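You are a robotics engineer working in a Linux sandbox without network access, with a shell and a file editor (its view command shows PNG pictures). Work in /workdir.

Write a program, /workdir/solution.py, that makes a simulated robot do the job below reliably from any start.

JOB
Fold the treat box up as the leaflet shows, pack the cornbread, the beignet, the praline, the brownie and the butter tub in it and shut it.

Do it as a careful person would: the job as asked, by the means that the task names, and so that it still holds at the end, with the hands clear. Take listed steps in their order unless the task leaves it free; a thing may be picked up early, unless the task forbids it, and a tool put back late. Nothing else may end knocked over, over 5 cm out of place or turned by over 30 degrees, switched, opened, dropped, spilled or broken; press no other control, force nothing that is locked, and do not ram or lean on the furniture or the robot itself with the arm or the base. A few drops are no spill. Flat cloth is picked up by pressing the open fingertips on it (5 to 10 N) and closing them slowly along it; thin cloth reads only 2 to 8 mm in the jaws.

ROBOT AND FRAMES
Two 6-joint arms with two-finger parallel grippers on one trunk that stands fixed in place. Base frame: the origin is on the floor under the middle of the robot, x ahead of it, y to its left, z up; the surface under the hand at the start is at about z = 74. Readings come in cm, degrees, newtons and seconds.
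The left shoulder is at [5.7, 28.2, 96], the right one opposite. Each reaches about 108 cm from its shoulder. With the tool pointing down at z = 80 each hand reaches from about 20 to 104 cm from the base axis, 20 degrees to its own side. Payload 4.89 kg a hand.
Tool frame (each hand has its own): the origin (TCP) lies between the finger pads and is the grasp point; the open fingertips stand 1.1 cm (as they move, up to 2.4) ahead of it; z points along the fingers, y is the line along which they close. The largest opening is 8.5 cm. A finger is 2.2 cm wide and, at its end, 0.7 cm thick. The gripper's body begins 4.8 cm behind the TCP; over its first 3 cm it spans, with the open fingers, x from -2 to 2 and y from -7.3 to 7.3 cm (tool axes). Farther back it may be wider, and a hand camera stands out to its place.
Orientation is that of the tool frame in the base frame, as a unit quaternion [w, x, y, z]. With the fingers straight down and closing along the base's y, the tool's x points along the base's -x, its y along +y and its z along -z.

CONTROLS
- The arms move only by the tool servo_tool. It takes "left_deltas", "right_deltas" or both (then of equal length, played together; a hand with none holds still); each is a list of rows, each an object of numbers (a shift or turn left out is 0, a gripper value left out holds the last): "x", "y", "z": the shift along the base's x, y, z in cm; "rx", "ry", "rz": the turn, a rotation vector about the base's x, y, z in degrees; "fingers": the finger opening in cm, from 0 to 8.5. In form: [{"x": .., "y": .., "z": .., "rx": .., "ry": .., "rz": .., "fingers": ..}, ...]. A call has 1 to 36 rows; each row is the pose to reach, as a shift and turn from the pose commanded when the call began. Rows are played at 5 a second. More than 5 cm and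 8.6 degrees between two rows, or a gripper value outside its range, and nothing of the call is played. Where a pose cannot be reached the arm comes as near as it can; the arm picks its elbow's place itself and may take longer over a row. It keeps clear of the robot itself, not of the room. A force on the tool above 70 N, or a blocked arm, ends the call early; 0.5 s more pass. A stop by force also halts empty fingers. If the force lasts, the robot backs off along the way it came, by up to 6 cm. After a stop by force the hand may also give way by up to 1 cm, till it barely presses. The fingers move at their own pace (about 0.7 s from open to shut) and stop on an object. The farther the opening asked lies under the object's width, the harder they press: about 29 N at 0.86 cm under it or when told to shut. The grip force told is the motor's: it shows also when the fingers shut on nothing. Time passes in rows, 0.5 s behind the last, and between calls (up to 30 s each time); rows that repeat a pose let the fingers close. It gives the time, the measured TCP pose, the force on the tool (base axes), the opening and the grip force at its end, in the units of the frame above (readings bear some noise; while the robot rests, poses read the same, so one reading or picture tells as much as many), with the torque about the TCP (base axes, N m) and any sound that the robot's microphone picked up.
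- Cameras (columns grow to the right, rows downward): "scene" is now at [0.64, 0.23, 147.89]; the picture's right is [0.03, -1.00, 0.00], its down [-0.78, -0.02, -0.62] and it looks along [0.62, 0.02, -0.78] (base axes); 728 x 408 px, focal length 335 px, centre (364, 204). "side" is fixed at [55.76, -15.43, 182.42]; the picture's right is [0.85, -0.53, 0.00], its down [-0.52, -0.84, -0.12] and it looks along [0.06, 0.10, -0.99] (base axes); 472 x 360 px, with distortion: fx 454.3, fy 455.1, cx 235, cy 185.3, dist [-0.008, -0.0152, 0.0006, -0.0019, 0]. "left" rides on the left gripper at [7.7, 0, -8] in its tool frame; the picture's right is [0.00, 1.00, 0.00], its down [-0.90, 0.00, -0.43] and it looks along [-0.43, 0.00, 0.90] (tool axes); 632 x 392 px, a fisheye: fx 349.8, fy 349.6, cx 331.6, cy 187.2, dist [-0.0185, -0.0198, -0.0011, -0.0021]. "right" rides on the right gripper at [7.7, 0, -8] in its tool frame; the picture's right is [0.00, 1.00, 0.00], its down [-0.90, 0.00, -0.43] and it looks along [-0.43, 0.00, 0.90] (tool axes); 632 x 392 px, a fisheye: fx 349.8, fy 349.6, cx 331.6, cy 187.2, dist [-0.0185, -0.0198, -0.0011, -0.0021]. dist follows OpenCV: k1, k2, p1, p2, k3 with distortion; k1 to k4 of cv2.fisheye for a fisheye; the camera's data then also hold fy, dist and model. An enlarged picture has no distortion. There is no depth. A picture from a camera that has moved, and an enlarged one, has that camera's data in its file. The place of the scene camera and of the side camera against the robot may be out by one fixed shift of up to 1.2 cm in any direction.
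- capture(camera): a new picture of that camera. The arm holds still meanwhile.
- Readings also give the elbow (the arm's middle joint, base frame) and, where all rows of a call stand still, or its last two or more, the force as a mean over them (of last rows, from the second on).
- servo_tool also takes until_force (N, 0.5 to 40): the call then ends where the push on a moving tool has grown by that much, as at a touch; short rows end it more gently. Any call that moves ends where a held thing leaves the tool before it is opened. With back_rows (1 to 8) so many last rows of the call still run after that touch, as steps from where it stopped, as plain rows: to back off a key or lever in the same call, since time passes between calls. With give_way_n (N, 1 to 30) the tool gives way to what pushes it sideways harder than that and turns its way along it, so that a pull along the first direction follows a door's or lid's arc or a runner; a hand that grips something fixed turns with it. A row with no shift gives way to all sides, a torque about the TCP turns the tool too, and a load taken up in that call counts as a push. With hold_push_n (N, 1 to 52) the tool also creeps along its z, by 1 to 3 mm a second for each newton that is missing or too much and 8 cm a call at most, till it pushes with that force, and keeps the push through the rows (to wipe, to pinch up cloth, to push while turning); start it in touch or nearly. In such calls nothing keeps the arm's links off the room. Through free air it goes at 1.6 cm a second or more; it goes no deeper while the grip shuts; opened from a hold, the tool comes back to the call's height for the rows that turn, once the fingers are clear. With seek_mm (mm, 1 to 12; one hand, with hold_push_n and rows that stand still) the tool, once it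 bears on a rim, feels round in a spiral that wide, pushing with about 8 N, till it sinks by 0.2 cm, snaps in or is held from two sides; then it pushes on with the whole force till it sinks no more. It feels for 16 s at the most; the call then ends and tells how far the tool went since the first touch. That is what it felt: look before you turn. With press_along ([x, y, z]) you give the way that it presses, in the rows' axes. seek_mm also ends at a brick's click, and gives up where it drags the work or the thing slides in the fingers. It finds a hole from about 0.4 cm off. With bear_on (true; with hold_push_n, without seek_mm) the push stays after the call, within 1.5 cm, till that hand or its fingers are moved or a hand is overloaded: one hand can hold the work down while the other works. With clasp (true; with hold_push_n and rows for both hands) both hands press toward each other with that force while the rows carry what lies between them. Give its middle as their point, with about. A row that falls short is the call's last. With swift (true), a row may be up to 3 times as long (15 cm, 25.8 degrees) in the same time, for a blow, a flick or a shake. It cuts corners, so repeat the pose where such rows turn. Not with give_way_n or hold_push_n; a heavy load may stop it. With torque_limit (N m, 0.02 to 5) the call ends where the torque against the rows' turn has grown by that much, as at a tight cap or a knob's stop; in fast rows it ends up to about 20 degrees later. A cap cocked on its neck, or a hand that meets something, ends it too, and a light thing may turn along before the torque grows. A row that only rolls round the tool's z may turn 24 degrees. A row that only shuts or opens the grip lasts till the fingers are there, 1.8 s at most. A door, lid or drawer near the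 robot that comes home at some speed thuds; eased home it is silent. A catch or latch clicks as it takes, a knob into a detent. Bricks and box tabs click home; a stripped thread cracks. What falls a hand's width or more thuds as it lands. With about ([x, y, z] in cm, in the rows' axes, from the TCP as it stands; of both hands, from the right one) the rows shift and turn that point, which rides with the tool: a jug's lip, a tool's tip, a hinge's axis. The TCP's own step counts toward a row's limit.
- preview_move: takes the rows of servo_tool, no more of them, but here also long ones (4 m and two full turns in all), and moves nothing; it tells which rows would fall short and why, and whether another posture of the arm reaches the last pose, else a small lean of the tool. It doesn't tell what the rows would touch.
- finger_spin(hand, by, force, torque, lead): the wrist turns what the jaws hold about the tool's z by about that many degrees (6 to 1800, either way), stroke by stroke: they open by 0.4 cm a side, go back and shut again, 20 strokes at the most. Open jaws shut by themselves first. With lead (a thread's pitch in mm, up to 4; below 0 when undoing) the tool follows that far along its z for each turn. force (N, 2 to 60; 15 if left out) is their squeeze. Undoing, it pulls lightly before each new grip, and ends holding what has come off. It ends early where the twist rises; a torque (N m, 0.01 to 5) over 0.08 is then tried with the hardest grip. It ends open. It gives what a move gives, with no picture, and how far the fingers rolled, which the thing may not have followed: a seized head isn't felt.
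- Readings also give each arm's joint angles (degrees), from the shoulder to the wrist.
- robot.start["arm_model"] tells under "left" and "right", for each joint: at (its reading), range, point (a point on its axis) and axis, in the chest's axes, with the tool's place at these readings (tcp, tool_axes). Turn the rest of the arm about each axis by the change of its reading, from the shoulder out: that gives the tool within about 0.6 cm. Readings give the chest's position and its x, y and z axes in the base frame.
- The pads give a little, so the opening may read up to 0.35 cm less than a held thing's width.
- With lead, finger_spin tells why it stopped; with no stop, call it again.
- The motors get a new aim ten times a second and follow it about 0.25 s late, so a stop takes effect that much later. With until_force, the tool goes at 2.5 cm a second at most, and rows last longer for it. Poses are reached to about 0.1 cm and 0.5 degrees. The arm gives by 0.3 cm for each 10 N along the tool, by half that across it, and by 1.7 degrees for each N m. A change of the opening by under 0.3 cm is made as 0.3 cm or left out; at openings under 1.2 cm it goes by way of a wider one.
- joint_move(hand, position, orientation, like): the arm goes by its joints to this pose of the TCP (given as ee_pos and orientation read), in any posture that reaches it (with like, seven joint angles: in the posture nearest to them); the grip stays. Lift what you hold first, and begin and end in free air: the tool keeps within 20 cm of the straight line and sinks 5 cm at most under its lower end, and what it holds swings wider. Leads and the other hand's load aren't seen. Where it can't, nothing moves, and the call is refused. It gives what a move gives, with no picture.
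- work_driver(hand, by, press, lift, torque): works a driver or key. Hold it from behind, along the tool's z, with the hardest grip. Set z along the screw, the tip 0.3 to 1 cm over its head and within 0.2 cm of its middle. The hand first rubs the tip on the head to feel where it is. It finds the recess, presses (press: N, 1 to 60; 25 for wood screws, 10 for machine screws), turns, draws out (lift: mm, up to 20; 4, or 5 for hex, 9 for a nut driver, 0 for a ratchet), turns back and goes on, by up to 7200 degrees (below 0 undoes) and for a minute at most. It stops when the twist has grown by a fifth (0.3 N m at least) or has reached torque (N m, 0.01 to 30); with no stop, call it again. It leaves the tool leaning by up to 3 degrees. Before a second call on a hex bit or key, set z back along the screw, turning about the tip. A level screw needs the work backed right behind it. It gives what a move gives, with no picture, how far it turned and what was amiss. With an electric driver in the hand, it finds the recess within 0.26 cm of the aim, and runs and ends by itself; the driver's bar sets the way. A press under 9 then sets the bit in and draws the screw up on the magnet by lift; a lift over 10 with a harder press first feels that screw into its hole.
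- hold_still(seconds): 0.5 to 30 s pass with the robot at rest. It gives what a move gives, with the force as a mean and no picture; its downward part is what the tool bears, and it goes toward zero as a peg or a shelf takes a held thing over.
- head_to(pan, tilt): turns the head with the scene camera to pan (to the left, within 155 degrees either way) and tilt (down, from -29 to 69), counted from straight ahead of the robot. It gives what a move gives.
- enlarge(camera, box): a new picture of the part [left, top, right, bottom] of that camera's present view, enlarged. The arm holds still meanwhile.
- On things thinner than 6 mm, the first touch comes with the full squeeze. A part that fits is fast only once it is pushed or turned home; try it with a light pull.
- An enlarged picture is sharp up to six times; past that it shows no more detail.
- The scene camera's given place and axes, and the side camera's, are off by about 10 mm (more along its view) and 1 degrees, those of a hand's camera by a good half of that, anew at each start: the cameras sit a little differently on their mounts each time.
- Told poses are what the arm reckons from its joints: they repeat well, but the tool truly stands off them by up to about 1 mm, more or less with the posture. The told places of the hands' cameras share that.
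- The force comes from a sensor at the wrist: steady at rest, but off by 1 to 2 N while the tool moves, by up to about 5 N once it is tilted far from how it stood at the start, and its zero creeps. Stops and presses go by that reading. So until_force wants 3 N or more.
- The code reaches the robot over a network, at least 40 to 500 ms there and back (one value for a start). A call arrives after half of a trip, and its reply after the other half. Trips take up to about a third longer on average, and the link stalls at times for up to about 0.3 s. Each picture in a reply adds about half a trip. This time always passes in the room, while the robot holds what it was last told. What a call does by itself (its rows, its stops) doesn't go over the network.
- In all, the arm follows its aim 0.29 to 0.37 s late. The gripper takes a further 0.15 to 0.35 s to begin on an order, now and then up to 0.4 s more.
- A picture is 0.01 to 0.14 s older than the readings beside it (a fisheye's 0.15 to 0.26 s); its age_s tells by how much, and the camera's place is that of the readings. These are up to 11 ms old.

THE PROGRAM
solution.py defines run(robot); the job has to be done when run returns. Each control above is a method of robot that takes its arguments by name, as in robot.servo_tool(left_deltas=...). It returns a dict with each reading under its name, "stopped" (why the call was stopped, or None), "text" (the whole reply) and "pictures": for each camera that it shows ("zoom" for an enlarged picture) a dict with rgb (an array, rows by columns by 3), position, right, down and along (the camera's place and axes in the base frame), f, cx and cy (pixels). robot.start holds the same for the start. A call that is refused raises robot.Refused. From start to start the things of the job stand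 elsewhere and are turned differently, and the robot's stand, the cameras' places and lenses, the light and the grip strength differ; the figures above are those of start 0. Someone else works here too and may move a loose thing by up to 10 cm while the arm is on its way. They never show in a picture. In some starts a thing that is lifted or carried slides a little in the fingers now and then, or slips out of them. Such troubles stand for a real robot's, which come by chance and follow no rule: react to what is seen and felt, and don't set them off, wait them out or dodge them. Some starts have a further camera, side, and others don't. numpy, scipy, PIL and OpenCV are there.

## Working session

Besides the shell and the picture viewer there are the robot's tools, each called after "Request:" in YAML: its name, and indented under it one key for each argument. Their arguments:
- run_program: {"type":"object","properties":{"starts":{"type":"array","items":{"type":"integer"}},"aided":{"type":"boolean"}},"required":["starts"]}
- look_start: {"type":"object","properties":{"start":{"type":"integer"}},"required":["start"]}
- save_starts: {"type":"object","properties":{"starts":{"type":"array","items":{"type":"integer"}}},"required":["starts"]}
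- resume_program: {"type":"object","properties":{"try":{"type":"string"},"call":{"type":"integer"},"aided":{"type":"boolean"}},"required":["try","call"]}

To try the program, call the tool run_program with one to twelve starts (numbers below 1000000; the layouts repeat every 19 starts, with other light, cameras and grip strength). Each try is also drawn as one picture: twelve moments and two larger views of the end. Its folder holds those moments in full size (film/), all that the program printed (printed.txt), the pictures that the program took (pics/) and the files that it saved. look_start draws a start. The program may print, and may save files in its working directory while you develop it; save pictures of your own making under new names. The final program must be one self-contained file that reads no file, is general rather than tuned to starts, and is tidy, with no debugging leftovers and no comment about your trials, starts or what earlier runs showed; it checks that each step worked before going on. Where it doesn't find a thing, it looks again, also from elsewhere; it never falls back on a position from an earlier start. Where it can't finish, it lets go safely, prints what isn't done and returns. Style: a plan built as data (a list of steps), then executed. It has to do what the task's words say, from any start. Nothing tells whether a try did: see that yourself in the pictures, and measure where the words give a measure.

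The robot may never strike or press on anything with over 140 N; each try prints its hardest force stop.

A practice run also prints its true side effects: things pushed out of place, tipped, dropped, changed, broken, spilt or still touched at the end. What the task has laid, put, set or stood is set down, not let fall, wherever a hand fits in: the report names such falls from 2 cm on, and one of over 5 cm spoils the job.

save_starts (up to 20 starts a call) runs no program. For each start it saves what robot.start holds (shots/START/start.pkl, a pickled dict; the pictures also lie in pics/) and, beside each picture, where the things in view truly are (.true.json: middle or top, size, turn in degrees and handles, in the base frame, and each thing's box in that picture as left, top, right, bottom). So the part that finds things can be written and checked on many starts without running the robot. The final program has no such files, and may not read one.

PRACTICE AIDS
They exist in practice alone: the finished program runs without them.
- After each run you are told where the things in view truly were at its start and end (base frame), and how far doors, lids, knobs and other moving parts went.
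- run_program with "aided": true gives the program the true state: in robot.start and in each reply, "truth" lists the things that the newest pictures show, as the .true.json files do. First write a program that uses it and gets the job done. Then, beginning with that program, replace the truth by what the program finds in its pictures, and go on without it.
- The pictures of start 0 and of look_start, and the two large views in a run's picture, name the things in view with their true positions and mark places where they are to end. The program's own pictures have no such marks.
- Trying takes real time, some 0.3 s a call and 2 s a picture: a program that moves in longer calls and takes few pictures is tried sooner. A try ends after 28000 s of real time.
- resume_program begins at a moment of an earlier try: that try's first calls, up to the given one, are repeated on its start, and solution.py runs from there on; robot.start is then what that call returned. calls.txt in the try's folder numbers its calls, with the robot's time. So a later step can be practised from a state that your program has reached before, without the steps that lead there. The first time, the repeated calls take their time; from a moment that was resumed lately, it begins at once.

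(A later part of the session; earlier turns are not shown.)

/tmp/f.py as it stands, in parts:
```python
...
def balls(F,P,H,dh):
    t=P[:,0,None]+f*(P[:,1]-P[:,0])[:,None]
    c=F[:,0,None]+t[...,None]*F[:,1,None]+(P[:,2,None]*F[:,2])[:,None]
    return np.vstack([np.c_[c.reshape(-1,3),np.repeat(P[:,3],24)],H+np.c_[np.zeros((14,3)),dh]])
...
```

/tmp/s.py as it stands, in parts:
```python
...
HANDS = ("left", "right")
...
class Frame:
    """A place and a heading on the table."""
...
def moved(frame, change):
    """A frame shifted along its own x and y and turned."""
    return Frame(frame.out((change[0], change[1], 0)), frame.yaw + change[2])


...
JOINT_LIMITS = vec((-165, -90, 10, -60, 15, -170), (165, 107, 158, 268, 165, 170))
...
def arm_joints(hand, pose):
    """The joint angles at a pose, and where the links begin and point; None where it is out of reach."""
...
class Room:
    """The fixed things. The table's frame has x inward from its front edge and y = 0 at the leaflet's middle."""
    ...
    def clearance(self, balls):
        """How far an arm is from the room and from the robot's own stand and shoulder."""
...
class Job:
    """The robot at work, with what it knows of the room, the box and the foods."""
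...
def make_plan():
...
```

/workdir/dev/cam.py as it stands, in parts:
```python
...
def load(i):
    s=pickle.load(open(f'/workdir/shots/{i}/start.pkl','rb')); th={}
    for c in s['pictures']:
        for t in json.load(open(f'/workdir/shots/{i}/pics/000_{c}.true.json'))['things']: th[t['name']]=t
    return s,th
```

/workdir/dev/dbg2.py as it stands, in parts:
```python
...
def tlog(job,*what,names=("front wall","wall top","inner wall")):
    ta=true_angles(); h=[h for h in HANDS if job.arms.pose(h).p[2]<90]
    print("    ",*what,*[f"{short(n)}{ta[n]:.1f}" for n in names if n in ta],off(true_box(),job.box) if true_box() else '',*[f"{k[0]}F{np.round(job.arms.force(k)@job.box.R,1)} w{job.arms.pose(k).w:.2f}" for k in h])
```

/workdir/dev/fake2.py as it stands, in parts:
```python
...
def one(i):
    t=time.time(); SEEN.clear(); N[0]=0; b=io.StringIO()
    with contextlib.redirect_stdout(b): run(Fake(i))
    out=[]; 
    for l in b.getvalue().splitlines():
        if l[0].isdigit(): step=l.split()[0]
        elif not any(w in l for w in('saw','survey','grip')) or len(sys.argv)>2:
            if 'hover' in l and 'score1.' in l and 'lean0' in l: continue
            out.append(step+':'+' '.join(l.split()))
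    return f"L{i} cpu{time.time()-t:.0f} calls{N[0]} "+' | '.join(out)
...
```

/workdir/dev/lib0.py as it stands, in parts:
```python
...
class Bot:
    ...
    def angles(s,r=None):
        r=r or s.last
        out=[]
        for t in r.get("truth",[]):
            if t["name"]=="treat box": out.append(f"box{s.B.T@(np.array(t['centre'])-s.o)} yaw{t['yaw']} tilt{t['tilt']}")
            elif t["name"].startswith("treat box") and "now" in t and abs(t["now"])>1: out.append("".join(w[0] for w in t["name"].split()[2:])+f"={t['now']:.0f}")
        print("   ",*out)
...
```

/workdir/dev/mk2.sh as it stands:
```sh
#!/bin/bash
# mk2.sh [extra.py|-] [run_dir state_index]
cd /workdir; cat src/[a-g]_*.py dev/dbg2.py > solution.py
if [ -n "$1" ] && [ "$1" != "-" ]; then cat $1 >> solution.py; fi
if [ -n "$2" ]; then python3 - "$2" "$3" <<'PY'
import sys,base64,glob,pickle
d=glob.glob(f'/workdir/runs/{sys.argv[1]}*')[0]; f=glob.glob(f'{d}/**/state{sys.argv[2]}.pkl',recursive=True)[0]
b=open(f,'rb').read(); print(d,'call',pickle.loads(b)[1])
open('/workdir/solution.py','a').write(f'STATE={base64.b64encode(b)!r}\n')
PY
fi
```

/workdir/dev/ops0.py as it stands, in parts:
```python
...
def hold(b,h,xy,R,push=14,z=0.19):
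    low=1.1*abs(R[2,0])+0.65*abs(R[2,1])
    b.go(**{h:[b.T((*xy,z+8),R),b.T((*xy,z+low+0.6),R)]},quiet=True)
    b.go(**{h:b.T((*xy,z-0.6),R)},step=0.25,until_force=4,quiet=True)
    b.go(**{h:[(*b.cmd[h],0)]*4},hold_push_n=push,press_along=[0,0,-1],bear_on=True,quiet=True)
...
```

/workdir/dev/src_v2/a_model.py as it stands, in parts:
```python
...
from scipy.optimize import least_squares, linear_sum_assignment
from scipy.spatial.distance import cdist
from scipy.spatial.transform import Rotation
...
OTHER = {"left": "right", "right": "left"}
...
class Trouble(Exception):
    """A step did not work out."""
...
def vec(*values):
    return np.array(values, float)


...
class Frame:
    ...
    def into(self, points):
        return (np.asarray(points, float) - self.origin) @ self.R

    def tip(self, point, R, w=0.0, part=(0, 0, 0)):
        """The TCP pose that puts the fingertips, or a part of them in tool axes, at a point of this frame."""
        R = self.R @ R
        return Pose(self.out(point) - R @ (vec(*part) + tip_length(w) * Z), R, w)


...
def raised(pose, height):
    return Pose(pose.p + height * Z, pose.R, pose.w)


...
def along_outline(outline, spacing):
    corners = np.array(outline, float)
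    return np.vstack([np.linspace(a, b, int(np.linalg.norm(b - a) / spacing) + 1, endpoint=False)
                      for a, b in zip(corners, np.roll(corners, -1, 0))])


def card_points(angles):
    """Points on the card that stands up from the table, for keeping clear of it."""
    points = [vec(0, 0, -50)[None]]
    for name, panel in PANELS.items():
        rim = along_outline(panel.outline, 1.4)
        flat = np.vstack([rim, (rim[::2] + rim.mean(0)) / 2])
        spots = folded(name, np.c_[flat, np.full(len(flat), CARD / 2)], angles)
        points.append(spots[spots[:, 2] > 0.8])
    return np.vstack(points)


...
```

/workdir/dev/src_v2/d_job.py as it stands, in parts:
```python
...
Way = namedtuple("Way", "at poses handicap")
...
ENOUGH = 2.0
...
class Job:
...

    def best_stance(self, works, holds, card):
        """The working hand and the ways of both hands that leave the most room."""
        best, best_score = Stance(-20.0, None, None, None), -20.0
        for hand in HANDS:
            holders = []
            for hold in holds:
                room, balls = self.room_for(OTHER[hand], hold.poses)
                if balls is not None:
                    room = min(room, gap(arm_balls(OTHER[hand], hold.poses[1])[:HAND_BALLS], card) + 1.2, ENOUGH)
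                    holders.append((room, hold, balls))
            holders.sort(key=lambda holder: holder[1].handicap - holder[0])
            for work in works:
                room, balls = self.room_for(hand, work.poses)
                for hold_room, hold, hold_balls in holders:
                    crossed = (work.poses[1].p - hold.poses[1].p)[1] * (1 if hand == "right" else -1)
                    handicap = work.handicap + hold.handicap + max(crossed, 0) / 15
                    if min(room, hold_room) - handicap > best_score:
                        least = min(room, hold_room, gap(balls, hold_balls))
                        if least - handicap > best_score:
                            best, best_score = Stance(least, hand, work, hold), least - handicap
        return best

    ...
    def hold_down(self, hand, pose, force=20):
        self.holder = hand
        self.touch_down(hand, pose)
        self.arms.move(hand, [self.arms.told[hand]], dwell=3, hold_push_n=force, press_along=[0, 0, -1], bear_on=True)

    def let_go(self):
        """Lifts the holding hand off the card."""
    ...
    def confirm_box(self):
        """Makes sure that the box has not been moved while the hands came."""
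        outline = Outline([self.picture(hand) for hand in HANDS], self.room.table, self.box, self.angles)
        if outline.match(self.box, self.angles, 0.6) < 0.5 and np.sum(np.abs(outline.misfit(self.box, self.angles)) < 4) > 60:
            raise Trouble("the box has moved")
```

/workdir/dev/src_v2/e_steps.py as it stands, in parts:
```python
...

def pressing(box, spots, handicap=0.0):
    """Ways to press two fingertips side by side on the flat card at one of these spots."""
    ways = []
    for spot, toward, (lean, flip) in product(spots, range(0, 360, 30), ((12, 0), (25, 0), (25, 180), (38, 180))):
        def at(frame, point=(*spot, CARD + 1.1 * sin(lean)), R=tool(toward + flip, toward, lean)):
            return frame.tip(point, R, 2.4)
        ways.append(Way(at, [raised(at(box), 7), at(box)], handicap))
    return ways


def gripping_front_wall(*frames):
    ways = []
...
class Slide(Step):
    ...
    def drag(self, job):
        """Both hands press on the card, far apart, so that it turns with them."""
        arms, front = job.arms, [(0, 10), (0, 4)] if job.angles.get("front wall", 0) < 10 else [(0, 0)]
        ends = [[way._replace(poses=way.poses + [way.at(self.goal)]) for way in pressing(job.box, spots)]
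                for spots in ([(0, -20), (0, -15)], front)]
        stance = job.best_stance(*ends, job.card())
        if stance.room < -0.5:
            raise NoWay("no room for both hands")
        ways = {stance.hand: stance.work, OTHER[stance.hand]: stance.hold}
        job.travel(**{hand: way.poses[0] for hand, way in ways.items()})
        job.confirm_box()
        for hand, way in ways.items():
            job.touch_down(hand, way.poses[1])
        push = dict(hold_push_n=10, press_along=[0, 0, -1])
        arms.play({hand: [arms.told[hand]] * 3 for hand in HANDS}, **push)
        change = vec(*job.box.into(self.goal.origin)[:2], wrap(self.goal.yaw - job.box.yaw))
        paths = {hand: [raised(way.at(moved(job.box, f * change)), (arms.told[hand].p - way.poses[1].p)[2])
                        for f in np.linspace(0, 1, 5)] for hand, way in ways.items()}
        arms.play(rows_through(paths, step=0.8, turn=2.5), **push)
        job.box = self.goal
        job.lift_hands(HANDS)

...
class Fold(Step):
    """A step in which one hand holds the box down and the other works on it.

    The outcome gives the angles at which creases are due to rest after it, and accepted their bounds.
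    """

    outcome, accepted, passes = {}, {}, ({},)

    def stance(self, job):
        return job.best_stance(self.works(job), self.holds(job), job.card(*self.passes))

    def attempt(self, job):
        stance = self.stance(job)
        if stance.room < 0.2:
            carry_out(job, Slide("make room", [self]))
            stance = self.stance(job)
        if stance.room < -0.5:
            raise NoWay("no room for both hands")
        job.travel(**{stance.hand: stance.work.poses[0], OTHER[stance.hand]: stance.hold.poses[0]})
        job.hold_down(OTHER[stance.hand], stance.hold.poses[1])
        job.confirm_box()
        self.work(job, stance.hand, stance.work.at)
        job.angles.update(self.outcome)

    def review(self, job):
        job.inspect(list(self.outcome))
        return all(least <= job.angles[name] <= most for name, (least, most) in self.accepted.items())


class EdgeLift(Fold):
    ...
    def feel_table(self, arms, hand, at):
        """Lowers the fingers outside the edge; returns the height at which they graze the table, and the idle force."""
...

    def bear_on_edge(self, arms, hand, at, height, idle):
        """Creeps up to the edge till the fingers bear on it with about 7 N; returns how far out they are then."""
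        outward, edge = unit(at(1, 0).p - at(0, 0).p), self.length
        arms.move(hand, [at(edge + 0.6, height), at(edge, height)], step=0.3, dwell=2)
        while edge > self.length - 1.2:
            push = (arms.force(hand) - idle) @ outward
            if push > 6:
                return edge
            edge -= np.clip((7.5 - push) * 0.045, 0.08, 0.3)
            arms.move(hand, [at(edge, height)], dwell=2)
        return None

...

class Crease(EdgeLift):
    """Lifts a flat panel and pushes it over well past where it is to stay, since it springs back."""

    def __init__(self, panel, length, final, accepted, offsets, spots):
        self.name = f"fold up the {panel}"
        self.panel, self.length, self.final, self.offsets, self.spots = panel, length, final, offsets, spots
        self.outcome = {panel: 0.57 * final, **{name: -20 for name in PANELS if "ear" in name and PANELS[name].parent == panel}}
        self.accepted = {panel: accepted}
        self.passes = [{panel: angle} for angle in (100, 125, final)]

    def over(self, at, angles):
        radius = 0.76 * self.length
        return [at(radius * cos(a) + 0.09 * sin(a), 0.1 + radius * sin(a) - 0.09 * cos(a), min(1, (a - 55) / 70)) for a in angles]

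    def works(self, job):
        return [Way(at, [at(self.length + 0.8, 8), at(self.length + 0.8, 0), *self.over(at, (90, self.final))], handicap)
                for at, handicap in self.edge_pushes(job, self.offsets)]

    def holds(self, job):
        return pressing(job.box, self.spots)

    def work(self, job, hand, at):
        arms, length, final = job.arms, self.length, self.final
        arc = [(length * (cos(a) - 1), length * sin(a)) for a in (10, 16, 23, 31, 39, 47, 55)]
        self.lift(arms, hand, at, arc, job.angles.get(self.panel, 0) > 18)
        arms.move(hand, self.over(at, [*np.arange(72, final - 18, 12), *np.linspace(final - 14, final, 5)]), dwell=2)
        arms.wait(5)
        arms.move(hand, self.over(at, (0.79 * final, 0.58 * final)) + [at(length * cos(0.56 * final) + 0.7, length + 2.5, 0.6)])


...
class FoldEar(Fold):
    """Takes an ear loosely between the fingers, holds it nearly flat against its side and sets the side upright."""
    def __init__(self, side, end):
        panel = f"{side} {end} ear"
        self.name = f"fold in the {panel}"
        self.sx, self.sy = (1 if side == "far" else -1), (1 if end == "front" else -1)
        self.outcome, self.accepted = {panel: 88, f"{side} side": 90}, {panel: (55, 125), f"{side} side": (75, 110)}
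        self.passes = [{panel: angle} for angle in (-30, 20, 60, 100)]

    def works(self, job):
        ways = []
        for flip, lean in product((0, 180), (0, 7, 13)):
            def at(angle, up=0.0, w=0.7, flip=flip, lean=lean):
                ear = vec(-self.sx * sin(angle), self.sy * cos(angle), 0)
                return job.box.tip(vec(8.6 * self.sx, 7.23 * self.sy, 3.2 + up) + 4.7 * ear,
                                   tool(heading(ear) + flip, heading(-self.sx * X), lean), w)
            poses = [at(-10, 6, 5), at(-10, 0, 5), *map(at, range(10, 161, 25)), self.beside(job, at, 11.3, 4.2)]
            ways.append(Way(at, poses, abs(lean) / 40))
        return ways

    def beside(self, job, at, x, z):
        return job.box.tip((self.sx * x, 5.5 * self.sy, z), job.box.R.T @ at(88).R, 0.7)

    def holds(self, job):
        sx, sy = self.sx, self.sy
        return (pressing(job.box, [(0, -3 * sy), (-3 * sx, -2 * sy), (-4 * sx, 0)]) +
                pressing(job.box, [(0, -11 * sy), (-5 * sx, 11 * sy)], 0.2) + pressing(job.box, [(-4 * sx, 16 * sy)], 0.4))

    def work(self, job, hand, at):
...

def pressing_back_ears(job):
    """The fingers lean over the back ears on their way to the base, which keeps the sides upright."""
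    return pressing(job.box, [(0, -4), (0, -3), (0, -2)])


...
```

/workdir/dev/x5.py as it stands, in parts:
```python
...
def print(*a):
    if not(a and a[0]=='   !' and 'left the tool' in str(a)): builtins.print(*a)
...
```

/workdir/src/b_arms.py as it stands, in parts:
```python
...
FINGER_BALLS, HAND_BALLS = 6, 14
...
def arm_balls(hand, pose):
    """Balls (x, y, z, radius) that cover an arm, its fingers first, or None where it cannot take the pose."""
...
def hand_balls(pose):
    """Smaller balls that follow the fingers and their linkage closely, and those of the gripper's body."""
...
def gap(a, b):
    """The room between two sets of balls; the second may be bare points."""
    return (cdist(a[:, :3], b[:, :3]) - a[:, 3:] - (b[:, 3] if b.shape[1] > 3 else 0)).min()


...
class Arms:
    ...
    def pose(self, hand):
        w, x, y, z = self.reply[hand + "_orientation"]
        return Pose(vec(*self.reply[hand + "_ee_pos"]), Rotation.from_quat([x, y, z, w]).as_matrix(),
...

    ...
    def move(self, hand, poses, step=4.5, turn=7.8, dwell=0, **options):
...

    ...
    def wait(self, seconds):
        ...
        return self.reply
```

```bash
cd /workdir; python3 - <<'EOF'
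def sub(p,pairs):
    s=open(p).read()
    for a,b in pairs:
        assert s.count(a)>=1,(p,a)
        s=s.replace(a,b)
    open(p,'w').write(s)
sub('src/a_model.py',[('from scipy.spatial.distance import cdist','from scipy.spatial import KDTree\nfrom scipy.spatial.distance import cdist'),
('''        rim = along_outline(panel.outline, 1.4)
        flat = np.vstack([rim, (rim[::2] + rim.mean(0)) / 2])''','''        rim = along_outline(panel.outline, 0.7)
        flat = np.vstack([rim, (rim[::4] + rim.mean(0)) / 2])''')])
sub('src/d_job.py',[('def best_stance(self, works, holds, card):','def best_stance(self, works, holds):'),
('''                    room = min(room, gap(arm_balls(OTHER[hand], hold.poses[1])[:HAND_BALLS], card) + 1.2, ENOUGH)
                    holders.append((room, hold, balls))''','''                    holders.append((min(room, ENOUGH), hold, balls))'''),
('''        self.arms.move(hand, [self.arms.told[hand]], dwell=3, hold_push_n=force, press_along=[0, 0, -1], bear_on=True)
''','''        self.arms.move(hand, [self.arms.told[hand]], dwell=3, hold_push_n=force, press_along=[0, 0, -1], bear_on=True)
        return self.arms.pose(hand).p[2] - pose.p[2]
''')])
sub('src/e_steps.py',[('''def pressing(box, spots, handicap=0.0):
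    """Ways to press two fingertips side by side on the flat card at one of these spots."""
    ways = []
''','''def pressing(job, spots, shapes=(), handicap=0.0):
    """Ways to press two fingertips on the flat card at one of these spots, clear of the card that stands or will."""
    ways, card = [], KDTree(job.card({}, *shapes))
'''),
('''        ways.append(Way(at, [raised(at(box), 7), at(box)], handicap))
    return ways


def gripping''','''        balls = hand_balls(at(job.box))
        room = (card.query(balls[:, :3])[0] - balls[:, 3]).min()
        if room > 0.55:
            ways.append(Way(at, [raised(at(job.box), 7), at(job.box)], handicap + max(1.3 - room, 0)))
    return ways


def gripping'''),
('pressing(job.box, spots)]','pressing(job, spots)]'),
('job.best_stance(*ends, job.card())','job.best_stance(*ends)'),
('job.best_stance(self.works(job), self.holds(job), job.card(*self.passes))','job.best_stance(self.works(job), self.holds(job))'),
('outcome, accepted, passes = {}, {}, ({},)','outcome, accepted = {}, {}'),
('''        self.passes = [{panel: angle} for angle in (100, 125, final)]
''',''),
('return pressing(job.box, self.spots)','return pressing(job, self.spots, [{self.panel: angle} for angle in (100, 125, self.final)])'),
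('''        self.passes = [{panel: angle} for angle in (-30, 20, 60, 100)]
''','''        self.sweep = [{panel: angle} for angle in (-30, 20, 60, 100, 130)]
'''),
('''        sx, sy = self.sx, self.sy
        return (pressing(job.box, [(0, -3 * sy), (-3 * sx, -2 * sy), (-4 * sx, 0)]) +
                pressing(job.box, [(0, -11 * sy), (-5 * sx, 11 * sy)], 0.2) + pressing(job.box, [(-4 * sx, 16 * sy)], 0.4))''',
'''        sx, sy = self.sx, self.sy
        choices = {0.0: [(0, -3 * sy), (-3 * sx, -2 * sy), (-4 * sx, 0)], 0.2: [(0, -11 * sy), (-5 * sx, 11 * sy)],
                   0.4: [(-4 * sx, 16 * sy)]}
        return [way for handicap, spots in choices.items() for way in pressing(job, spots, self.sweep, handicap)]'''),
('''def pressing_back_ears(job):
    """The fingers lean over the back ears on their way to the base, which keeps the sides upright."""
    return pressing(job.box, [(0, -4), (0, -3), (0, -2)])''','''def pressing_base(job):
    return pressing(job, [(0, -4), (0, -3), (0, -2)])'''),
('pressing_back_ears(job)','pressing_base(job)'),
('product((0, 180), (0, 7, 13))','product((0, 180), (0, 6))'),
('def at(angle, up=0.0, w=0.7, flip=flip, lean=lean):','def at(angle, up=0.0, w=0.7 + 0.04 * lean, flip=flip, lean=lean):'),
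('ways.append(Way(at, poses, abs(lean) / 40))\n        return ways\n\n    def beside','ways.append(Way(at, poses, lean / 12))\n        return ways\n\n    def beside'),
])
EOF
echo 'VERB[0]=True' > /tmp/v.py; dev/mk2.sh /tmp/v.py; sed -i 's/for l in b.getvalue().splitlines():/open(f"\/tmp\/dry{i}.txt","w").write(b.getvalue())\n    for l in b.getvalue().splitlines():\n        if l.startswith("   stance") and float(l.split()[1])>=1: continue/' dev/fake2.py; time OMP_NUM_THREADS=1 python3 dev/fake2.py "range(19)" 2>&1 | cut -c1-600
```

```text
L0 cpu36 calls361 1:goal [ 14. -41.27] 0 | 11:goal [ 12.5 -33.85] -40 | 12:stance 0.7 right cam180 lean13@-180 hold [ -2. -17.] cam90 lean25@90 | 21:hover ? left score0.9 turn60 lean0 open6.3 | 22:ALL DONE t872
L1 cpu64 calls363 1:goal [ 20. -45.88] 10 | 11:goal [ 17. -35.13] 10 | 12:stance 0.8 left cam180 lean13@-180 hold [ -2. -23.] cam-120 lean25@-120 | 13:stance 0.8 left cam180 lean13@0 hold [ 2. -23.] cam-0 lean25@0 | 21:hover ? right score0.9 turn300 lean0 open6.3 | 22:ALL DONE t877
L2 cpu101 calls390 1:goal [ 20. -42.19] 10 | 2:stance -0.0 left cam180 lean13@-180 hold [-2. -4.] cam-90 lean12@-90 | 2:goal [ 17. -41.27] 0 | 3:stance 0.6 left cam-0 lean13@-0 hold [ 2. -4.] cam180 lean25@-0 | 4:stance -2.4 left cam80 lean6@-0 hold [ 4. -16.] cam-150 lean38@30 | 4:goal [ 21.5 -41.27] 0 | 7:stance -1.6 left cam80 lean6@-180 hold [ -0. -11.] cam-120 lean12@-120 | 7:goal [ 17. -41.27] 0 | 11:goal [ 12.5 -33.37] 30 | 12:stance 0.7 left cam-180 lean13@-180 hold [ -2. -23.] cam-120 lean25@-120 | 21:hover ? left score0.9 turn315 lean0 open6.3 | 22:ALL DONE t963
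L3 cpu48 calls360 1:goal [ 18.5 -42.19] 10 | 11:goal [ 14. -32.56] 20 | 12:stance 0.9 left cam-180 lean13@-180 hold [ -2. -23.] cam-120 lean25@-120 | 21:hover ? right score0.9 turn315 lean0 open6.3 | 22:ALL DONE t890
L4 cpu33 calls360 1:goal [ 17. -41.27] 0 | 11:goal [ 15.5 -31.44] 10 | 12:stance 0.9 left cam180 lean13@-180 hold [ -2. -23.] cam-120 lean25@-120 | 21:hover ? left score0.9 turn300 lean0 open6.3 | 22:ALL DONE t867
L5 cpu10 calls360 1:goal [ 17. -41.87] 0 | 11:goal [ 17. -30.66] 0 | 21:hover ? right score0.9 turn105 lean0 open6.3 | 22:ALL DONE t849
L6 cpu31 calls360 1:goal [ 17. -41.27] 0 | 11:goal [ 20. -31.44] -10 | 21:hover ? right score0.9 turn105 lean0 open6.3 | 22:ALL DONE t865
L7 cpu33 calls360 1:goal [ 17. -41.27] 0 | 11:goal [ 20. -31.44] -10 | 12:stance 0.9 right cam-180 lean13@-180 hold [ -2. -17.] cam90 lean25@90 | 13:stance 0.9 left cam180 lean13@-0 hold [ 2. -17.] cam180 lean25@-0 | 21:hover ? right score0.9 turn105 lean0 open6.3 | 22:ALL DONE t860
L8 cpu30 calls360 1:goal [ 17. -41.27] 0 | 11:goal [ 20. -30.05] 0 | 12:stance 0.9 right cam180 lean13@-180 hold [ -2. -17.] cam90 lean25@90 | 21:hover ? right score0.9 turn120 lean0 open6.3 | 22:ALL DONE t856
L9 cpu13 calls362 1:goal [ 17. -41.27] 0 | 11:goal [ 17. -30.05] 0 | 21:hover ? right score0.9 turn105 lean0 open6.3 | 22:ALL DONE t882
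L10 cpu89 calls360 1:goal [ 20. -49.02] 10 | 4:stance 0.6 right cam80 lean6@0 hold [0. 3.] cam60 lean25@60 | 11:goal [ 12.5 -35.2] 30 | 12:stance 0.7 left cam-180 lean13@-180 hold [ -2. -23.] cam-120 lean25@-120 | 19:hover ? right score0.9 turn270 lean0 open6.1 | 21:hover ? left score0.9 turn135 lean0 open6.3 | 22:ALL DONE t876
L11 cpu68 calls363 1:goal [ 20. -43.47] 10 | 2:stance 0.9 left cam180 lean13@-180 hold [-2. -4.] cam-120 lean12@-120 | 11:goal [ 17. -32.72] 10 | 12:stance 0.8 left cam180 lean13@-180 hold [ -2. -23.] cam-120 lean25@-120 | 13:stance 0.8 left cam180 lean13@0 hold [ 2. -23.] cam-0 lean25@0 | 21:hover ? right score0.9 turn300 lean0 open6.3 | 22:ALL DONE t876
L12 cpu47 calls361 1:goal [ 18.5 -43.64] 10 | 11:goal [ 14. -34.01] 20 | 12:stance 0.9 left cam-180 lean13@-180 hold [ -2. -23.] cam-120 lean25@-120 | 13:stance 0.9 left cam180 lean13@-0 hold [ 2. -23.] cam90 lean38@-90 | 21:hover ? right score0.9 turn300 lean0 open6.3 | 22:ALL DONE t881
L13 cpu37 calls360 1:goal [ 17. -41.27] 0 | 11:goal [ 12.5 -32.56] 20 | 21:hover ? right score0.9 turn315 lean0 open6.3 | 22:ALL DONE t891
L14 cpu14 calls362 1:goal [ 17. -42.9] 0 | 11:goal [ 17. -31.68] 0 | 21:hover ? right score0.9 turn105 lean0 open6.3 | 22:ALL DONE t875
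L15 cpu52 calls361 1:goal [ 18.5 -42.19] 10 | 11:goal [ 14. -32.56] 20 | 12:stance 0.9 left cam-180 lean13@-180 hold [ -2. -23.] cam-120 lean25@-120 | 21:hover ? left score0.9 turn135 lean0 open6.3 | 22:ALL DONE t878
L16 cpu51 calls360 1:goal [ 18.5 -42.81] 10 | 11:goal [ 14. -33.18] 20 | 12:stance 0.9 left cam-180 lean13@-180 hold [ -2. -23.] cam-120 lean25@-120 | 13:stance 0.9 left cam180 lean13@-0 hold [ 2. -23.] cam90 lean38@-90 | 21:hover ? right score0.9 turn300 lean0 open6.3 | 22:ALL DONE t872
L17 cpu14 calls362 1:goal [ 17. -41.27] 0 | 11:goal [ 17. -30.05] 0 | 21:hover ? right score0.9 turn105 lean0 open6.3 | 22:ALL DONE t873
L18 cpu62 calls364 1:goal [ 20. -45.44] 10 | 11:goal [ 17. -34.69] 10 | 12:stance 0.8 left cam180 lean13@-180 hold [ -2. -23.] cam-120 lean25@-120 | 13:stance 0.8 left cam180 lean13@0 hold [ 2. -23.] cam-0 lean25@0 | 21:hover ? right score0.9 turn120 lean0 open6.3 | 22:ALL DONE t884
real	7m27.529s
user	13m39.228s
sys	0m0.387s
```

```bash
cd /workdir; sed -i 's/product((0, 180), (0, 6))/product((0, 180), (0, 6, 13))/; s#ways.append(Way(at, poses, lean / 12))#ways.append(Way(at, poses, lean / 20))#; s/w=0.7 + 0.04 \* lean/w=0.7 + 0.045 * lean/' src/e_steps.py
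cat > dev/x8.py <<'EOF'
VERB[0]=True
JOB=[None]; NAMES=[()]; LOG=[False]
_att=Fold.attempt
def _a(self,job):
    JOB[0]=job; NAMES[0]=tuple(self.outcome); return _att(self,job)
Fold.attempt=_a
def work(self, job, hand, at):
    arms = job.arms
    def L(*w): tlog(job,*w,names=NAMES[0])
    arms.move(hand, [at(-10, 2, 5), at(-10, 0, 5), at(-10)], dwell=4); L('grip')
    A=np.linspace(-2.5, 160, 22)
    for k in range(0,22,4):
        arms.move(hand, [at(a) for a in A[k:k+4]], dwell=2); L(round(A[k:k+4][-1]))
    arms.wait(6); L('wait')
    arms.move(hand, [at(a) for a in np.linspace(152.5, 90, 9)] + [at(90, 2), at(90, 4.5)], dwell=1); L('out')
    arms.move(hand, [self.beside(job, at, 11.3, z) for z in (7.5, 4.2)], dwell=1)
    arms.move(hand, [self.beside(job, at, 9.62, 4.2)], step=0.5, dwell=2); L('pushed')
    arms.move(hand, [self.beside(job, at, 10.6, z) for z in (4.4, 9)])
FoldEar.work=work
ATTEMPTS=1
def edit_plan(plan): return plan[:5]
EOF
dev/mk2.sh dev/x8.py 067_start40 4
```

```text
/workdir/runs/067_start40 call 88
```

Request:
resume_program:
  try: "067_start40"
  call: 88
  aided: true

```text
start 40: the program ran to its end; ended at 256 s after 27 calls; force stops 0; side effects: none; picture: runs/073_start40/film.png
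truly, at the start (base frame, cm): treat box middle [31.5, -30.3, 74.1], turned -177.0 degrees; cornbread middle [26.6, 13.5, 75.9], turned -84.0 degrees; treat box inside top [31.5, -30.4, 74.2], turned -177.0 degrees; beignet middle [27.1, -2.5, 76.0], turned -85.0 degrees; praline middle [34.9, 9.7, 75.7], turned -68.0 degrees; brownie middle [26.8, 5.5, 75.8], turned -94.0 degrees; butter tub middle [35.2, 1.7, 75.9], turned -88.0 degrees; box leaflet middle [51.9, 10.5, 87.3], turned -90.0 degrees; treat box left back ear middle [43.4, -39.7, 74.1], turned to 0.0 degrees (shut 90.0, open 0.0); treat box left side middle [42.8, -29.6, 74.1], turned to -0.0 degrees (shut 90.0, open 0.0); treat box left lid wing middle [43.1, -49.9, 74.1], turned to 0.0 degrees (shut 90.0, open 0.0); teal cutting board middle [30.8, 5.6, 74.4], turned -88.0 degrees; treat box left front ear middle [42.1, -19.5, 74.1], turned to -0.0 degrees (shut 90.0, open 0.0); treat box back wall middle [32.1, -40.4, 74.1], turned to -0.0 degrees (shut 90.0, open 0.0); treat box lid middle [32.7, -50.2, 74.1], turned to 0.0 degrees (shut 90.0, open 0.0); treat box front wall middle [30.9, -20.1, 74.1], turned to -0.0 degrees (shut 90.0, open 0.0)
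truly, at the end (base frame, cm): treat box middle [37.7, -28.7, 74.2], turned -179.0 degrees; cornbread middle [26.6, 13.5, 75.9], turned -84.0 degrees; treat box inside top [37.7, -28.9, 74.3], turned -179.0 degrees; beignet middle [27.1, -2.5, 76.0], turned -85.0 degrees; praline middle [34.9, 9.7, 75.7], turned -68.0 degrees; brownie middle [26.8, 5.5, 75.8], turned -94.0 degrees; butter tub middle [35.2, 1.7, 75.9], turned -88.0 degrees; treat box left side middle [46.2, -28.6, 76.9], turned to 92.6 degrees (shut 90.0, open 0.0); treat box right back ear middle [31.9, -37.2, 77.0], turned to 67.1 degrees (shut 90.0, open 0.0); treat box left front ear middle [47.7, -18.9, 76.8], turned to -34.8 degrees (shut 90.0, open 0.0); treat box right side middle [29.1, -28.9, 76.9], turned to 88.7 degrees (shut 90.0, open 0.0); treat box lid middle [38.1, -48.7, 74.1], turned to 1.5 degrees (shut 90.0, open 0.0); treat box back wall middle [37.9, -38.9, 74.2], turned to -2.0 degrees (shut 90.0, open 0.0); treat box front wall middle [37.5, -18.6, 74.1], turned to 0.4 degrees (shut 90.0, open 0.0); treat box left back ear middle [48.0, -38.1, 77.0], turned to -34.8 degrees (shut 90.0, open 0.0); treat box right front ear middle [27.5, -19.1, 76.7], turned to -27.8 degrees (shut 90.0, open 0.0)
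truly, parts that move: treat box left back ear turns from 90 (shut) to 0 (open) degrees: 0 at the start, -35 to 0 on the way, -34.8 at the end; treat box left side turns from 90 (shut) to 0 (open) degrees: -0 at the start, -0 to 93 on the way, 92.6 at the end; treat box left lid wing turns from 90 (shut) to 0 (open) degrees: 0 at the start, 0 to 0 on the way, 0 at the end; treat box left front ear turns from 90 (shut) to 0 (open) degrees: -0 at the start, -35 to -0 on the way, -34.8 at the end; treat box back wall turns from 90 (shut) to 0 (open) degrees: -0 at the start, -18.3 to 0.1 on the way, -2 at the end; treat box lid turns from 90 (shut) to 0 (open) degrees: 0 at the start, 0 to 13.5 on the way, 1.5 at the end; treat box front wall turns from 90 (shut) to 0 (open) degrees: -0 at the start, -0 to 5 on the way, 0.4 at the end; treat box right back ear turns from 90 (shut) to 0 (open) degrees: -29.7 at the start, -29.7 to 141.3 on the way, 67.1 at the end
4 fold in the near back ear #88 t202
   stance 0.5 right cam80 lean13@-0 hold [0. 3.] cam60 lean25@60
     grip nbe-16.1 ns91.7 [0.06 0.11]+0.6 lF[-2.   2.7 20. ] w2.52 rF[-0.5  0.2  1.4] w1.32
     21 nbe14.5 ns91.8 [0.06 0.11]+0.6 lF[-1.9  2.5 20.1] w2.52 rF[-0.6  0.1  1.2] w1.32
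     52 nbe38.6 ns97.2 [0.06 0.11]+0.6 lF[-1.6  3.  21.2] w2.56 rF[-5.1 -5.5  7.3] w1.51
     83 nbe52.5 ns105.1 [0.35 0.62]+0.6 lF[ 4.7 11.8 20.9] w2.56 rF[ -8.  -28.4  21.3] w2.04
     114 nbe87.2 ns89.4 [0.4  2.32]+2.6 lF[-0.8  4.9 18.4] w2.39 rF[ 0.2 -0.3  1.8] w1.36
     145 nbe124.6 ns83.8 [0.4  2.32]+2.6 lF[-1.5  5.6 20.8] w2.44 rF[ 0.4 -0.2  1.4] w1.36
     160 nbe141.0 ns82.3 [0.3  2.22]+2.6 lF[-3.4  4.1 21.1] w2.44 rF[ 6.9 -2.5  1.8] w1.60
     wait nbe141.3 ns82.4 [0.3  2.22]+2.6 lF[-3.7  3.8 21.1] w2.44 rF[ 6.1 -2.8  2.1] w1.60
     out nbe67.1 ns86.3 [0.3  2.22]+2.6 lF[-3.2  3.4 21.5] w2.44 rF[-0.   0.3  1.2] w1.20
     pushed nbe67.1 ns88.7 [0.3  2.22]+2.6 lF[-1.9  3.3 20.3] w2.39 rF[-0.5  0.3  1.4] w0.80
   saw [-0.02 -0.18]+0.0 m0.99/828 ns89/89 nbe88/67
ALL DONE t254
```

```bash
cd /workdir; grep -h -A1 "^4 " /tmp/dry*.txt | grep stance | sort | uniq -c | sort -k3 -n; cat src/[a-g]_*.py > /tmp/s.py; cat > /tmp/t.py <<'EOF'
exec(open('/tmp/s.py').read())
import pickle
np.set_printoptions(precision=1,suppress=True,linewidth=220)
L=pickle.load(open('/workdir/dev/layouts.pkl','rb'))
job=Job.__new__(Job); T=Frame(*L[2]['table']); job.room=Room(T); job.angles={}; print(T.origin,T.yaw)
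plan=make_plan()
for st in plan[2:4]: job.angles.update(st.outcome)
job.box=moved(T,(18.5,-41.3,0))
st=plan[4]
for k,w in enumerate(st.works(job)):
    for hand in HANDS:
        out=[]
        for p in w.poses:
            b=arm_balls(hand,p); j=arm_joints(hand,p)
            out.append((job.room.clearance(b), gap(b[:HAND_BALLS], b[HAND_BALLS:HAND_BALLS + 5]) if b is not None else -9, 0.5+np.abs(j[0][:,None].T[0]-JOINT_LIMITS).min()/3 if j else -9))
        out=np.array(out); print(k,hand,out[:,0],out[:,1].min().round(1),out[:,2].min().round(1))
EOF
python3 /tmp/t.py
```

```text
      1    stance -2.4 left cam80 lean6@-0 hold [  4. -16.] cam-150 lean38@30
      1    stance 0.6 right cam80 lean6@0 hold [0. 3.] cam60 lean25@60
      1    stance 1.2 right cam80 lean6@0 hold [0. 3.] cam60 lean25@60
      1    stance 1.3 right cam80 lean6@0 hold [0. 3.] cam60 lean25@60
      2    stance 1.4 right cam80 lean6@0 hold [0. 3.] cam60 lean25@60
      1    stance 1.5 right cam80 lean6@-0 hold [0. 3.] cam60 lean25@60
      2    stance 1.5 right cam80 lean6@0 hold [0. 3.] cam60 lean25@60
      1    stance 1.6 right cam80 lean6@-0 hold [0. 3.] cam60 lean25@60
      1    stance 1.6 right cam80 lean6@0 hold [0. 3.] cam60 lean25@60
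      2    stance 1.7 right cam80 lean6@-0 hold [0. 3.] cam60 lean25@60
      1    stance 1.8 right cam80 lean0@-180 hold [0. 3.] cam60 lean25@60
      1    stance 1.9 left cam80 lean0@-180 hold [  4. -16.] cam-150 lean38@30
      1    stance 1.9 right cam80 lean0@-180 hold [-0.  3.] cam90 lean25@90
      1    stance 2.0 right cam80 lean0@-180 hold [0. 3.] cam60 lean25@60
      2    stance 2.0 left cam80 lean0@-180 hold [  4. -16.] cam-60 lean25@-60
[19.9 10.5 74. ] 0.0
0 left [  9.5   6.9   6.9 -20.    6.9   6.9   6.9   6.9   6.9   7.9] -9.0 0.9
0 right [  3.5 -20.  -20.  -20.  -20.    6.9   6.9   6.9 -20.  -20. ] -9.0 0.6
1 left [  9.5   6.5   6.7 -20.    6.8   6.9   6.8   6.7   6.7   7.9] -9.0 1.5
1 right [  4.9 -20.    6.7   6.7 -20.    6.9   6.8   6.7   6.7 -20. ] -9.0 0.7
2 left [  9.5   5.9   6.3 -20.    6.5   6.7   6.6   6.4   6.3   7.7] -9.0 2.3
2 right [  6.4   5.9   6.3   6.4 -20.    6.7   6.6   6.4   6.3   6.4] -9.0 0.5
3 left [9.5 6.9 6.9 6.9 6.9 6.9 6.9 6.9 6.9 7.2] 61.7 8.9
3 right [  3.5 -20.  -20.  -20.    5.2   6.5   6.9   6.9 -20.  -20. ] -9.0 0.6
4 left [9.5 6.5 6.7 6.7 6.8 6.9 6.8 6.7 6.7 7.9] 61.6 7.6
4 right [  4.9 -20.    6.7   6.5   6.8   6.9   6.8   6.7   6.7 -20. ] -9.0 0.7
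5 left [9.5 5.9 6.3 6.4 6.5 6.7 6.6 6.4 6.3 7.7] 61.5 5.6
5 right [6.4 5.9 6.3 6.4 6.5 6.7 6.6 6.4 6.3 1.9] 1.9 1.4
```

```bash
cd /workdir; python3 - <<'EOF'
s=open('dev/x8.py').read()
s=s.replace("at(-10, 0, 5), at(-10)]","at(-10, -1.3, 5), at(-10,-1.3)]").replace("[at(a) for a in A[k:k+4]]","[at(a,np.interp(a,(5,80),(-1.3,0.2))) for a in A[k:k+4]]")
open('dev/x8.py','w').write(s)
EOF
dev/mk2.sh dev/x8.py 067_start40 4
```

```text
/workdir/runs/067_start40 call 88
```

Request:
resume_program:
  try: "067_start40"
  call: 88
  aided: true

```text
start 40: the program ran to its end; ended at 256 s after 27 calls; force stops 0; side effects: none; picture: runs/074_start40/film.png
truly, at the start (base frame, cm): treat box middle [31.5, -30.3, 74.1], turned -177.0 degrees; cornbread middle [26.6, 13.5, 75.9], turned -84.0 degrees; treat box inside top [31.5, -30.4, 74.2], turned -177.0 degrees; beignet middle [27.1, -2.5, 76.0], turned -85.0 degrees; praline middle [34.9, 9.7, 75.7], turned -68.0 degrees; brownie middle [26.8, 5.5, 75.8], turned -94.0 degrees; butter tub middle [35.2, 1.7, 75.9], turned -88.0 degrees; box leaflet middle [51.9, 10.5, 87.3], turned -90.0 degrees; treat box left back ear middle [43.4, -39.7, 74.1], turned to 0.0 degrees (shut 90.0, open 0.0); treat box left side middle [42.8, -29.6, 74.1], turned to -0.0 degrees (shut 90.0, open 0.0); treat box left lid wing middle [43.1, -49.9, 74.1], turned to 0.0 degrees (shut 90.0, open 0.0); teal cutting board middle [30.8, 5.6, 74.4], turned -88.0 degrees; treat box left front ear middle [42.1, -19.5, 74.1], turned to -0.0 degrees (shut 90.0, open 0.0); treat box back wall middle [32.1, -40.4, 74.1], turned to -0.0 degrees (shut 90.0, open 0.0); treat box lid middle [32.7, -50.2, 74.1], turned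 to 0.0 degrees (shut 90.0, open 0.0); treat box front wall middle [30.9, -20.1, 74.1], turned to -0.0 degrees (shut 90.0, open 0.0)
truly, at the end (base frame, cm): treat box middle [37.6, -30.7, 74.1], turned -180.0 degrees; cornbread middle [26.6, 13.5, 75.9], turned -84.0 degrees; treat box inside top [37.6, -30.8, 74.2], turned -180.0 degrees; beignet middle [27.1, -2.5, 76.0], turned -85.0 degrees; praline middle [34.9, 9.7, 75.7], turned -68.0 degrees; brownie middle [26.8, 5.5, 75.8], turned -94.0 degrees; butter tub middle [35.2, 1.7, 75.9], turned -88.0 degrees; treat box left side middle [46.1, -30.6, 76.8], turned to 92.8 degrees (shut 90.0, open 0.0); treat box left front ear middle [47.7, -21.0, 76.9], turned to -35.0 degrees (shut 90.0, open 0.0); treat box right back ear middle [32.0, -37.8, 76.8], turned to 91.8 degrees (shut 90.0, open 0.0); treat box front wall middle [37.6, -20.5, 74.1], turned to 0.5 degrees (shut 90.0, open 0.0); treat box right side middle [29.0, -30.7, 76.8], turned to 90.2 degrees (shut 90.0, open 0.0); treat box back wall middle [37.7, -40.9, 74.1], turned to 0.0 degrees (shut 90.0, open 0.0); treat box lid middle [37.7, -50.7, 74.1], turned to -0.0 degrees (shut 90.0, open 0.0); treat box left back ear middle [47.8, -40.2, 76.9], turned to -34.9 degrees (shut 90.0, open 0.0); treat box wall top middle [37.6, -17.6, 74.1], turned to 0.4 degrees (shut 90.0, open 0.0)
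truly, parts that move: treat box left back ear turns from 90 (shut) to 0 (open) degrees: 0 at the start, -35 to 0 on the way, -34.9 at the end; treat box left side turns from 90 (shut) to 0 (open) degrees: -0 at the start, -0 to 93 on the way, 92.8 at the end; treat box left lid wing turns from 90 (shut) to 0 (open) degrees: 0 at the start, 0 to 0 on the way, 0 at the end; treat box left front ear turns from 90 (shut) to 0 (open) degrees: -0 at the start, -35 to -0 on the way, -35 at the end; treat box back wall turns from 90 (shut) to 0 (open) degrees: -0 at the start, -6.9 to 0.1 on the way, 0 at the end; treat box lid turns from 90 (shut) to 0 (open) degrees: 0 at the start, -0.1 to 5.1 on the way, -0 at the end; treat box front wall turns from 90 (shut) to 0 (open) degrees: -0 at the start, -0 to 1.9 on the way, 0.5 at the end; treat box right back ear turns from 90 (shut) to 0 (open) degrees: -29.7 at the start, -29.7 to 155.1 on the way, 91.8 at the end
4 fold in the near back ear #88 t202
   stance 0.5 right cam80 lean13@-0 hold [0. 3.] cam60 lean25@60
     grip nbe-13.3 ns92.5 [0.06 0.11]+0.6 lF[-1.8  0.2 19.9] w2.52 rF[-0.4  0.4  1.2] w1.32
     21 nbe14.9 ns94.0 [0.06 0.11]+0.6 lF[-1.8  0.3 20.1] w2.52 rF[-0.5  0.   1.3] w1.32
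     52 nbe35.5 ns101.5 [0.06 0.21]+0.6 lF[ 0.2  2.3 20.2] w2.52 rF[-5.5 -6.9  7.1] w1.55
     83 nbe74.8 ns91.3 [0.36 0.32]+1.6 lF[ 1.5  6.1 17.7] w2.60 rF[-0.2 -0.2  1.1] w1.24
     114 nbe109.0 ns90.8 [0.36 0.32]+1.6 lF[ 0.6  5.7 19.7] w2.60 rF[-0.1 -0.2  1.2] w1.24
     145 nbe142.6 ns89.3 [0.36 0.32]+1.6 lF[ 0.5  5.5 19.7] w2.60 rF[0.1 0.1 1.4] w1.24
     160 nbe154.5 ns82.8 [0.26 0.31]+1.6 lF[-0.2  4.7 19.8] w2.60 rF[2.9 0.8 0.9] w1.20
     wait nbe155.1 ns82.7 [0.26 0.21]+1.6 lF[-0.5  4.3 19.9] w2.60 rF[ 2.9 -0.7  1. ] w1.20
     out nbe91.8 ns83.2 [0.26 0.21]+1.6 lF[-0.7  3.8 19.7] w2.60 rF[-0.1  0.4  0.9] w1.24
     pushed nbe91.8 ns90.2 [0.26 0.21]+1.6 lF[ 0.5  2.7 19.5] w2.60 rF[-0.8  0.4  1.1] w0.67
   saw [-0.05 -0.07]+0.2 m1.00/763 ns91/90 nbe88/92
ALL DONE t254
```

```bash
cd /workdir; python3 - <<'EOF'
def sub(p,pairs):
    s=open(p).read()
    for a,b in pairs:
        assert s.count(a)>=1,(p,a)
        s=s.replace(a,b)
    open(p,'w').write(s)
s=open('src/e_steps.py').read()
a=s.index('    def bear_on_edge('); b=s.index('class Crease(')
s=s[:a]+'''    def bear_on_edge(self, arms, hand, at, height, idle, force):
        """Creeps up to the edge till the fingers bear on it with this force; returns how far out they are then."""
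        edge = self.length
        arms.move(hand, [at(edge + 0.6, height), at(edge, height)], step=0.3, dwell=2)
        while edge > self.length - 1.2:
            felt = arms.force(hand) - idle
            push = felt @ (at(1, 0).p - at(0, 0).p) - 0.4 * max(felt[2], 0)
            if push > force:
                return edge
            edge -= np.clip((force + 1.5 - push) * 0.04, 0.08, 0.3)
            arms.move(hand, [at(edge, height)], dwell=2)
        return None

    def pry(self, arms, hand, at, height, idle, force):
        """Lifts the edge so far that the panel stays ajar, and tells whether the fingers kept hold of it."""
        length, edge = self.length, self.bear_on_edge(arms, hand, at, height, idle, force)
        if edge is None:
            raise Trouble("the card's edge is not where it was seen")
        rises = vec(0.05, 0.1, 0.17, 0.27, 0.4, 0.58, 0.79, 1) * 1.15 * np.sqrt(length)
        arms.move(hand, [at(edge - 0.06 - length + np.sqrt(length ** 2 - rise ** 2), height + rise) for rise in rises], dwell=2)
        held = np.linalg.norm(arms.force(hand) - idle) > 1.3
        arms.move(hand, [at(length + 0.6, up) for up in (0.8 * rises[-1], 0.9, height + 0.2)])
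        return held

    def lift(self, arms, hand, at, path, ajar):
        """Pries the panel up unless it is ajar, then leads its edge along a path from where it lay."""
        length = self.length
        if ajar:
            return arms.move(hand, [at(length + 0.7, 0.6)] + [at(length - 0.3 + out, up - 0.4) for out, up in path])
        for force in (6.5, 8, 9.5, 9.5):
            height, idle = self.feel_table(arms, hand, at)
            if self.pry(arms, hand, at, height, idle, force):
                edge = self.bear_on_edge(arms, hand, at, height + 0.2, idle, 6) or length - 0.3
                arms.move(hand, [at(edge + out, up - 0.4) for out, up in path], dwell=2)
                if np.linalg.norm(arms.force(hand) - idle) > self.resists:
                    return
                arms.move(hand, [raised(arms.told[hand], 1), at(length + 0.7, 4)])
        raise Trouble("the card's edge slips off the fingers")


'''+s[b:]
open('src/e_steps.py','w').write(s)
sub('src/e_steps.py',[
('product((0, 180), (0, 6, 13))','product((0, 180), (0, 6))'),
('ways.append(Way(at, poses, lean / 20))','ways.append(Way(at, poses, lean / 12))'),
('''                return job.box.tip(vec(8.6 * self.sx, 7.23 * self.sy, 3.2 + up) + 4.7 * ear,''',
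'''                return job.box.tip(vec(8.6 * self.sx, 7.23 * self.sy, np.interp(angle, (5, 80), (1.9, 3.4)) + up) + 4.7 * ear,'''),
('poses = [at(-10, 6, 5), at(-10, 0, 5),','poses = [at(self.first(job), 7, 5), at(self.first(job), 0, 5),'),
('''    def works(self, job):
        ways = []
        for flip, lean in product((0, 180), (0, 6)):''','''    def first(self, job):
        return job.angles[self.panel] if job.angles[self.panel] > 5 else -10

    def works(self, job):
        """The fingers rise as they go, which keeps the ear's lower edge from dragging."""
        ways = []
        for flip, lean in product((0, 180), (0, 6)):'''),
('''        panel = f"{side} {end} ear"
        self.name = f"fold in the {panel}"''','''        self.panel = panel = f"{side} {end} ear"
        self.name = f"fold in the {panel}"'''),
('''        arms = job.arms
        arms.move(hand, [at(-10, 2, 5), at(-10, 0, 5), at(-10)], dwell=4)
        arms.move(hand, [at(a) for a in np.linspace(-2.5, 160, 22)], dwell=2)''','''        arms, first = job.arms, self.first(job)
        arms.move(hand, [at(first, 3, 5), at(first, 0, 5), at(first)], dwell=4)
        arms.move(hand, [at(a) for a in np.arange(160, first, -7.5)[::-1]], dwell=2)'''),
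('''        job.hold_down(OTHER[stance.hand], stance.hold.poses[1])
        job.confirm_box()''','''        if job.hold_down(OTHER[stance.hand], stance.hold.poses[1]) > 0.5:
            self.shunned += (job.box.into(stance.hold.poses[1].p),)
            raise Trouble("the holding hand rests on something")
        job.confirm_box()'''),
('outcome, accepted = {}, {}','outcome, accepted, shunned = {}, {}, ()'),
('''        return job.best_stance(self.works(job), self.holds(job))''','''        def doubt(way):
            return sum(np.linalg.norm(job.box.into(way.poses[1].p) - point) < 0.3 for point in self.shunned)
        return job.best_stance(self.works(job), [way._replace(handicap=way.handicap + 2 * doubt(way)) for way in self.holds(job)])'''),
])
EOF
grep -n "def inspect" -A16 src/d_job.py | head -3; cat dev/vt.py | head -40
```

```text
216:    def inspect(self, unsure=()):
217-        """Looks at the box with both hands for its place and angles. If it is gone, the head camera looks for it."""
218-        self.let_go()
import sys,glob,os; sys.path.insert(0,'/workdir/dev')
from cam import load
import pickle
exec(''.join(open(f).read() for f in sorted(glob.glob('/workdir/src/[a-c]_*.py'))))
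np.set_printoptions(precision=1, suppress=True, linewidth=200)
L=pickle.load(open('/workdir/dev/layouts.pkl','rb'))
def one(i):
    s,th=load(i); cam=Camera(1.5,1); pic=Picture(s['pictures']['scene'],cam)
    T=Frame(*L[i%19]['table'])
    try:
        t=find_table(pic); o=f"table {T.into(t.origin)[:2]} {wrap(t.yaw-T.yaw):+.1f}"
        B=Frame((*th['treat box']['centre'][:2],74),th['treat box']['yaw']+180)
        b=find_box(pic,t,{}); o+=f" box {B.into(b.origin)[:2]} {wrap(b.yaw-B.yaw):+.1f} rel {t.into(b.origin)[:2]-T.into(B.origin)[:2]}"
        bd=find_board(pic,t); c=Frame(*L[i%19]['board']); o+=f" board {c.into(bd.origin)[:2]} {wrap(bd.yaw-c.yaw,180):+.1f}"
    except Trouble as e: o=str(e)
    return f"{i} L{i%19} {o}"
if __name__=='__main__':
    from multiprocessing import Pool
    with Pool(2) as p:
        for r in p.imap(one,eval(sys.argv[1])): print(r,flush=True)
```

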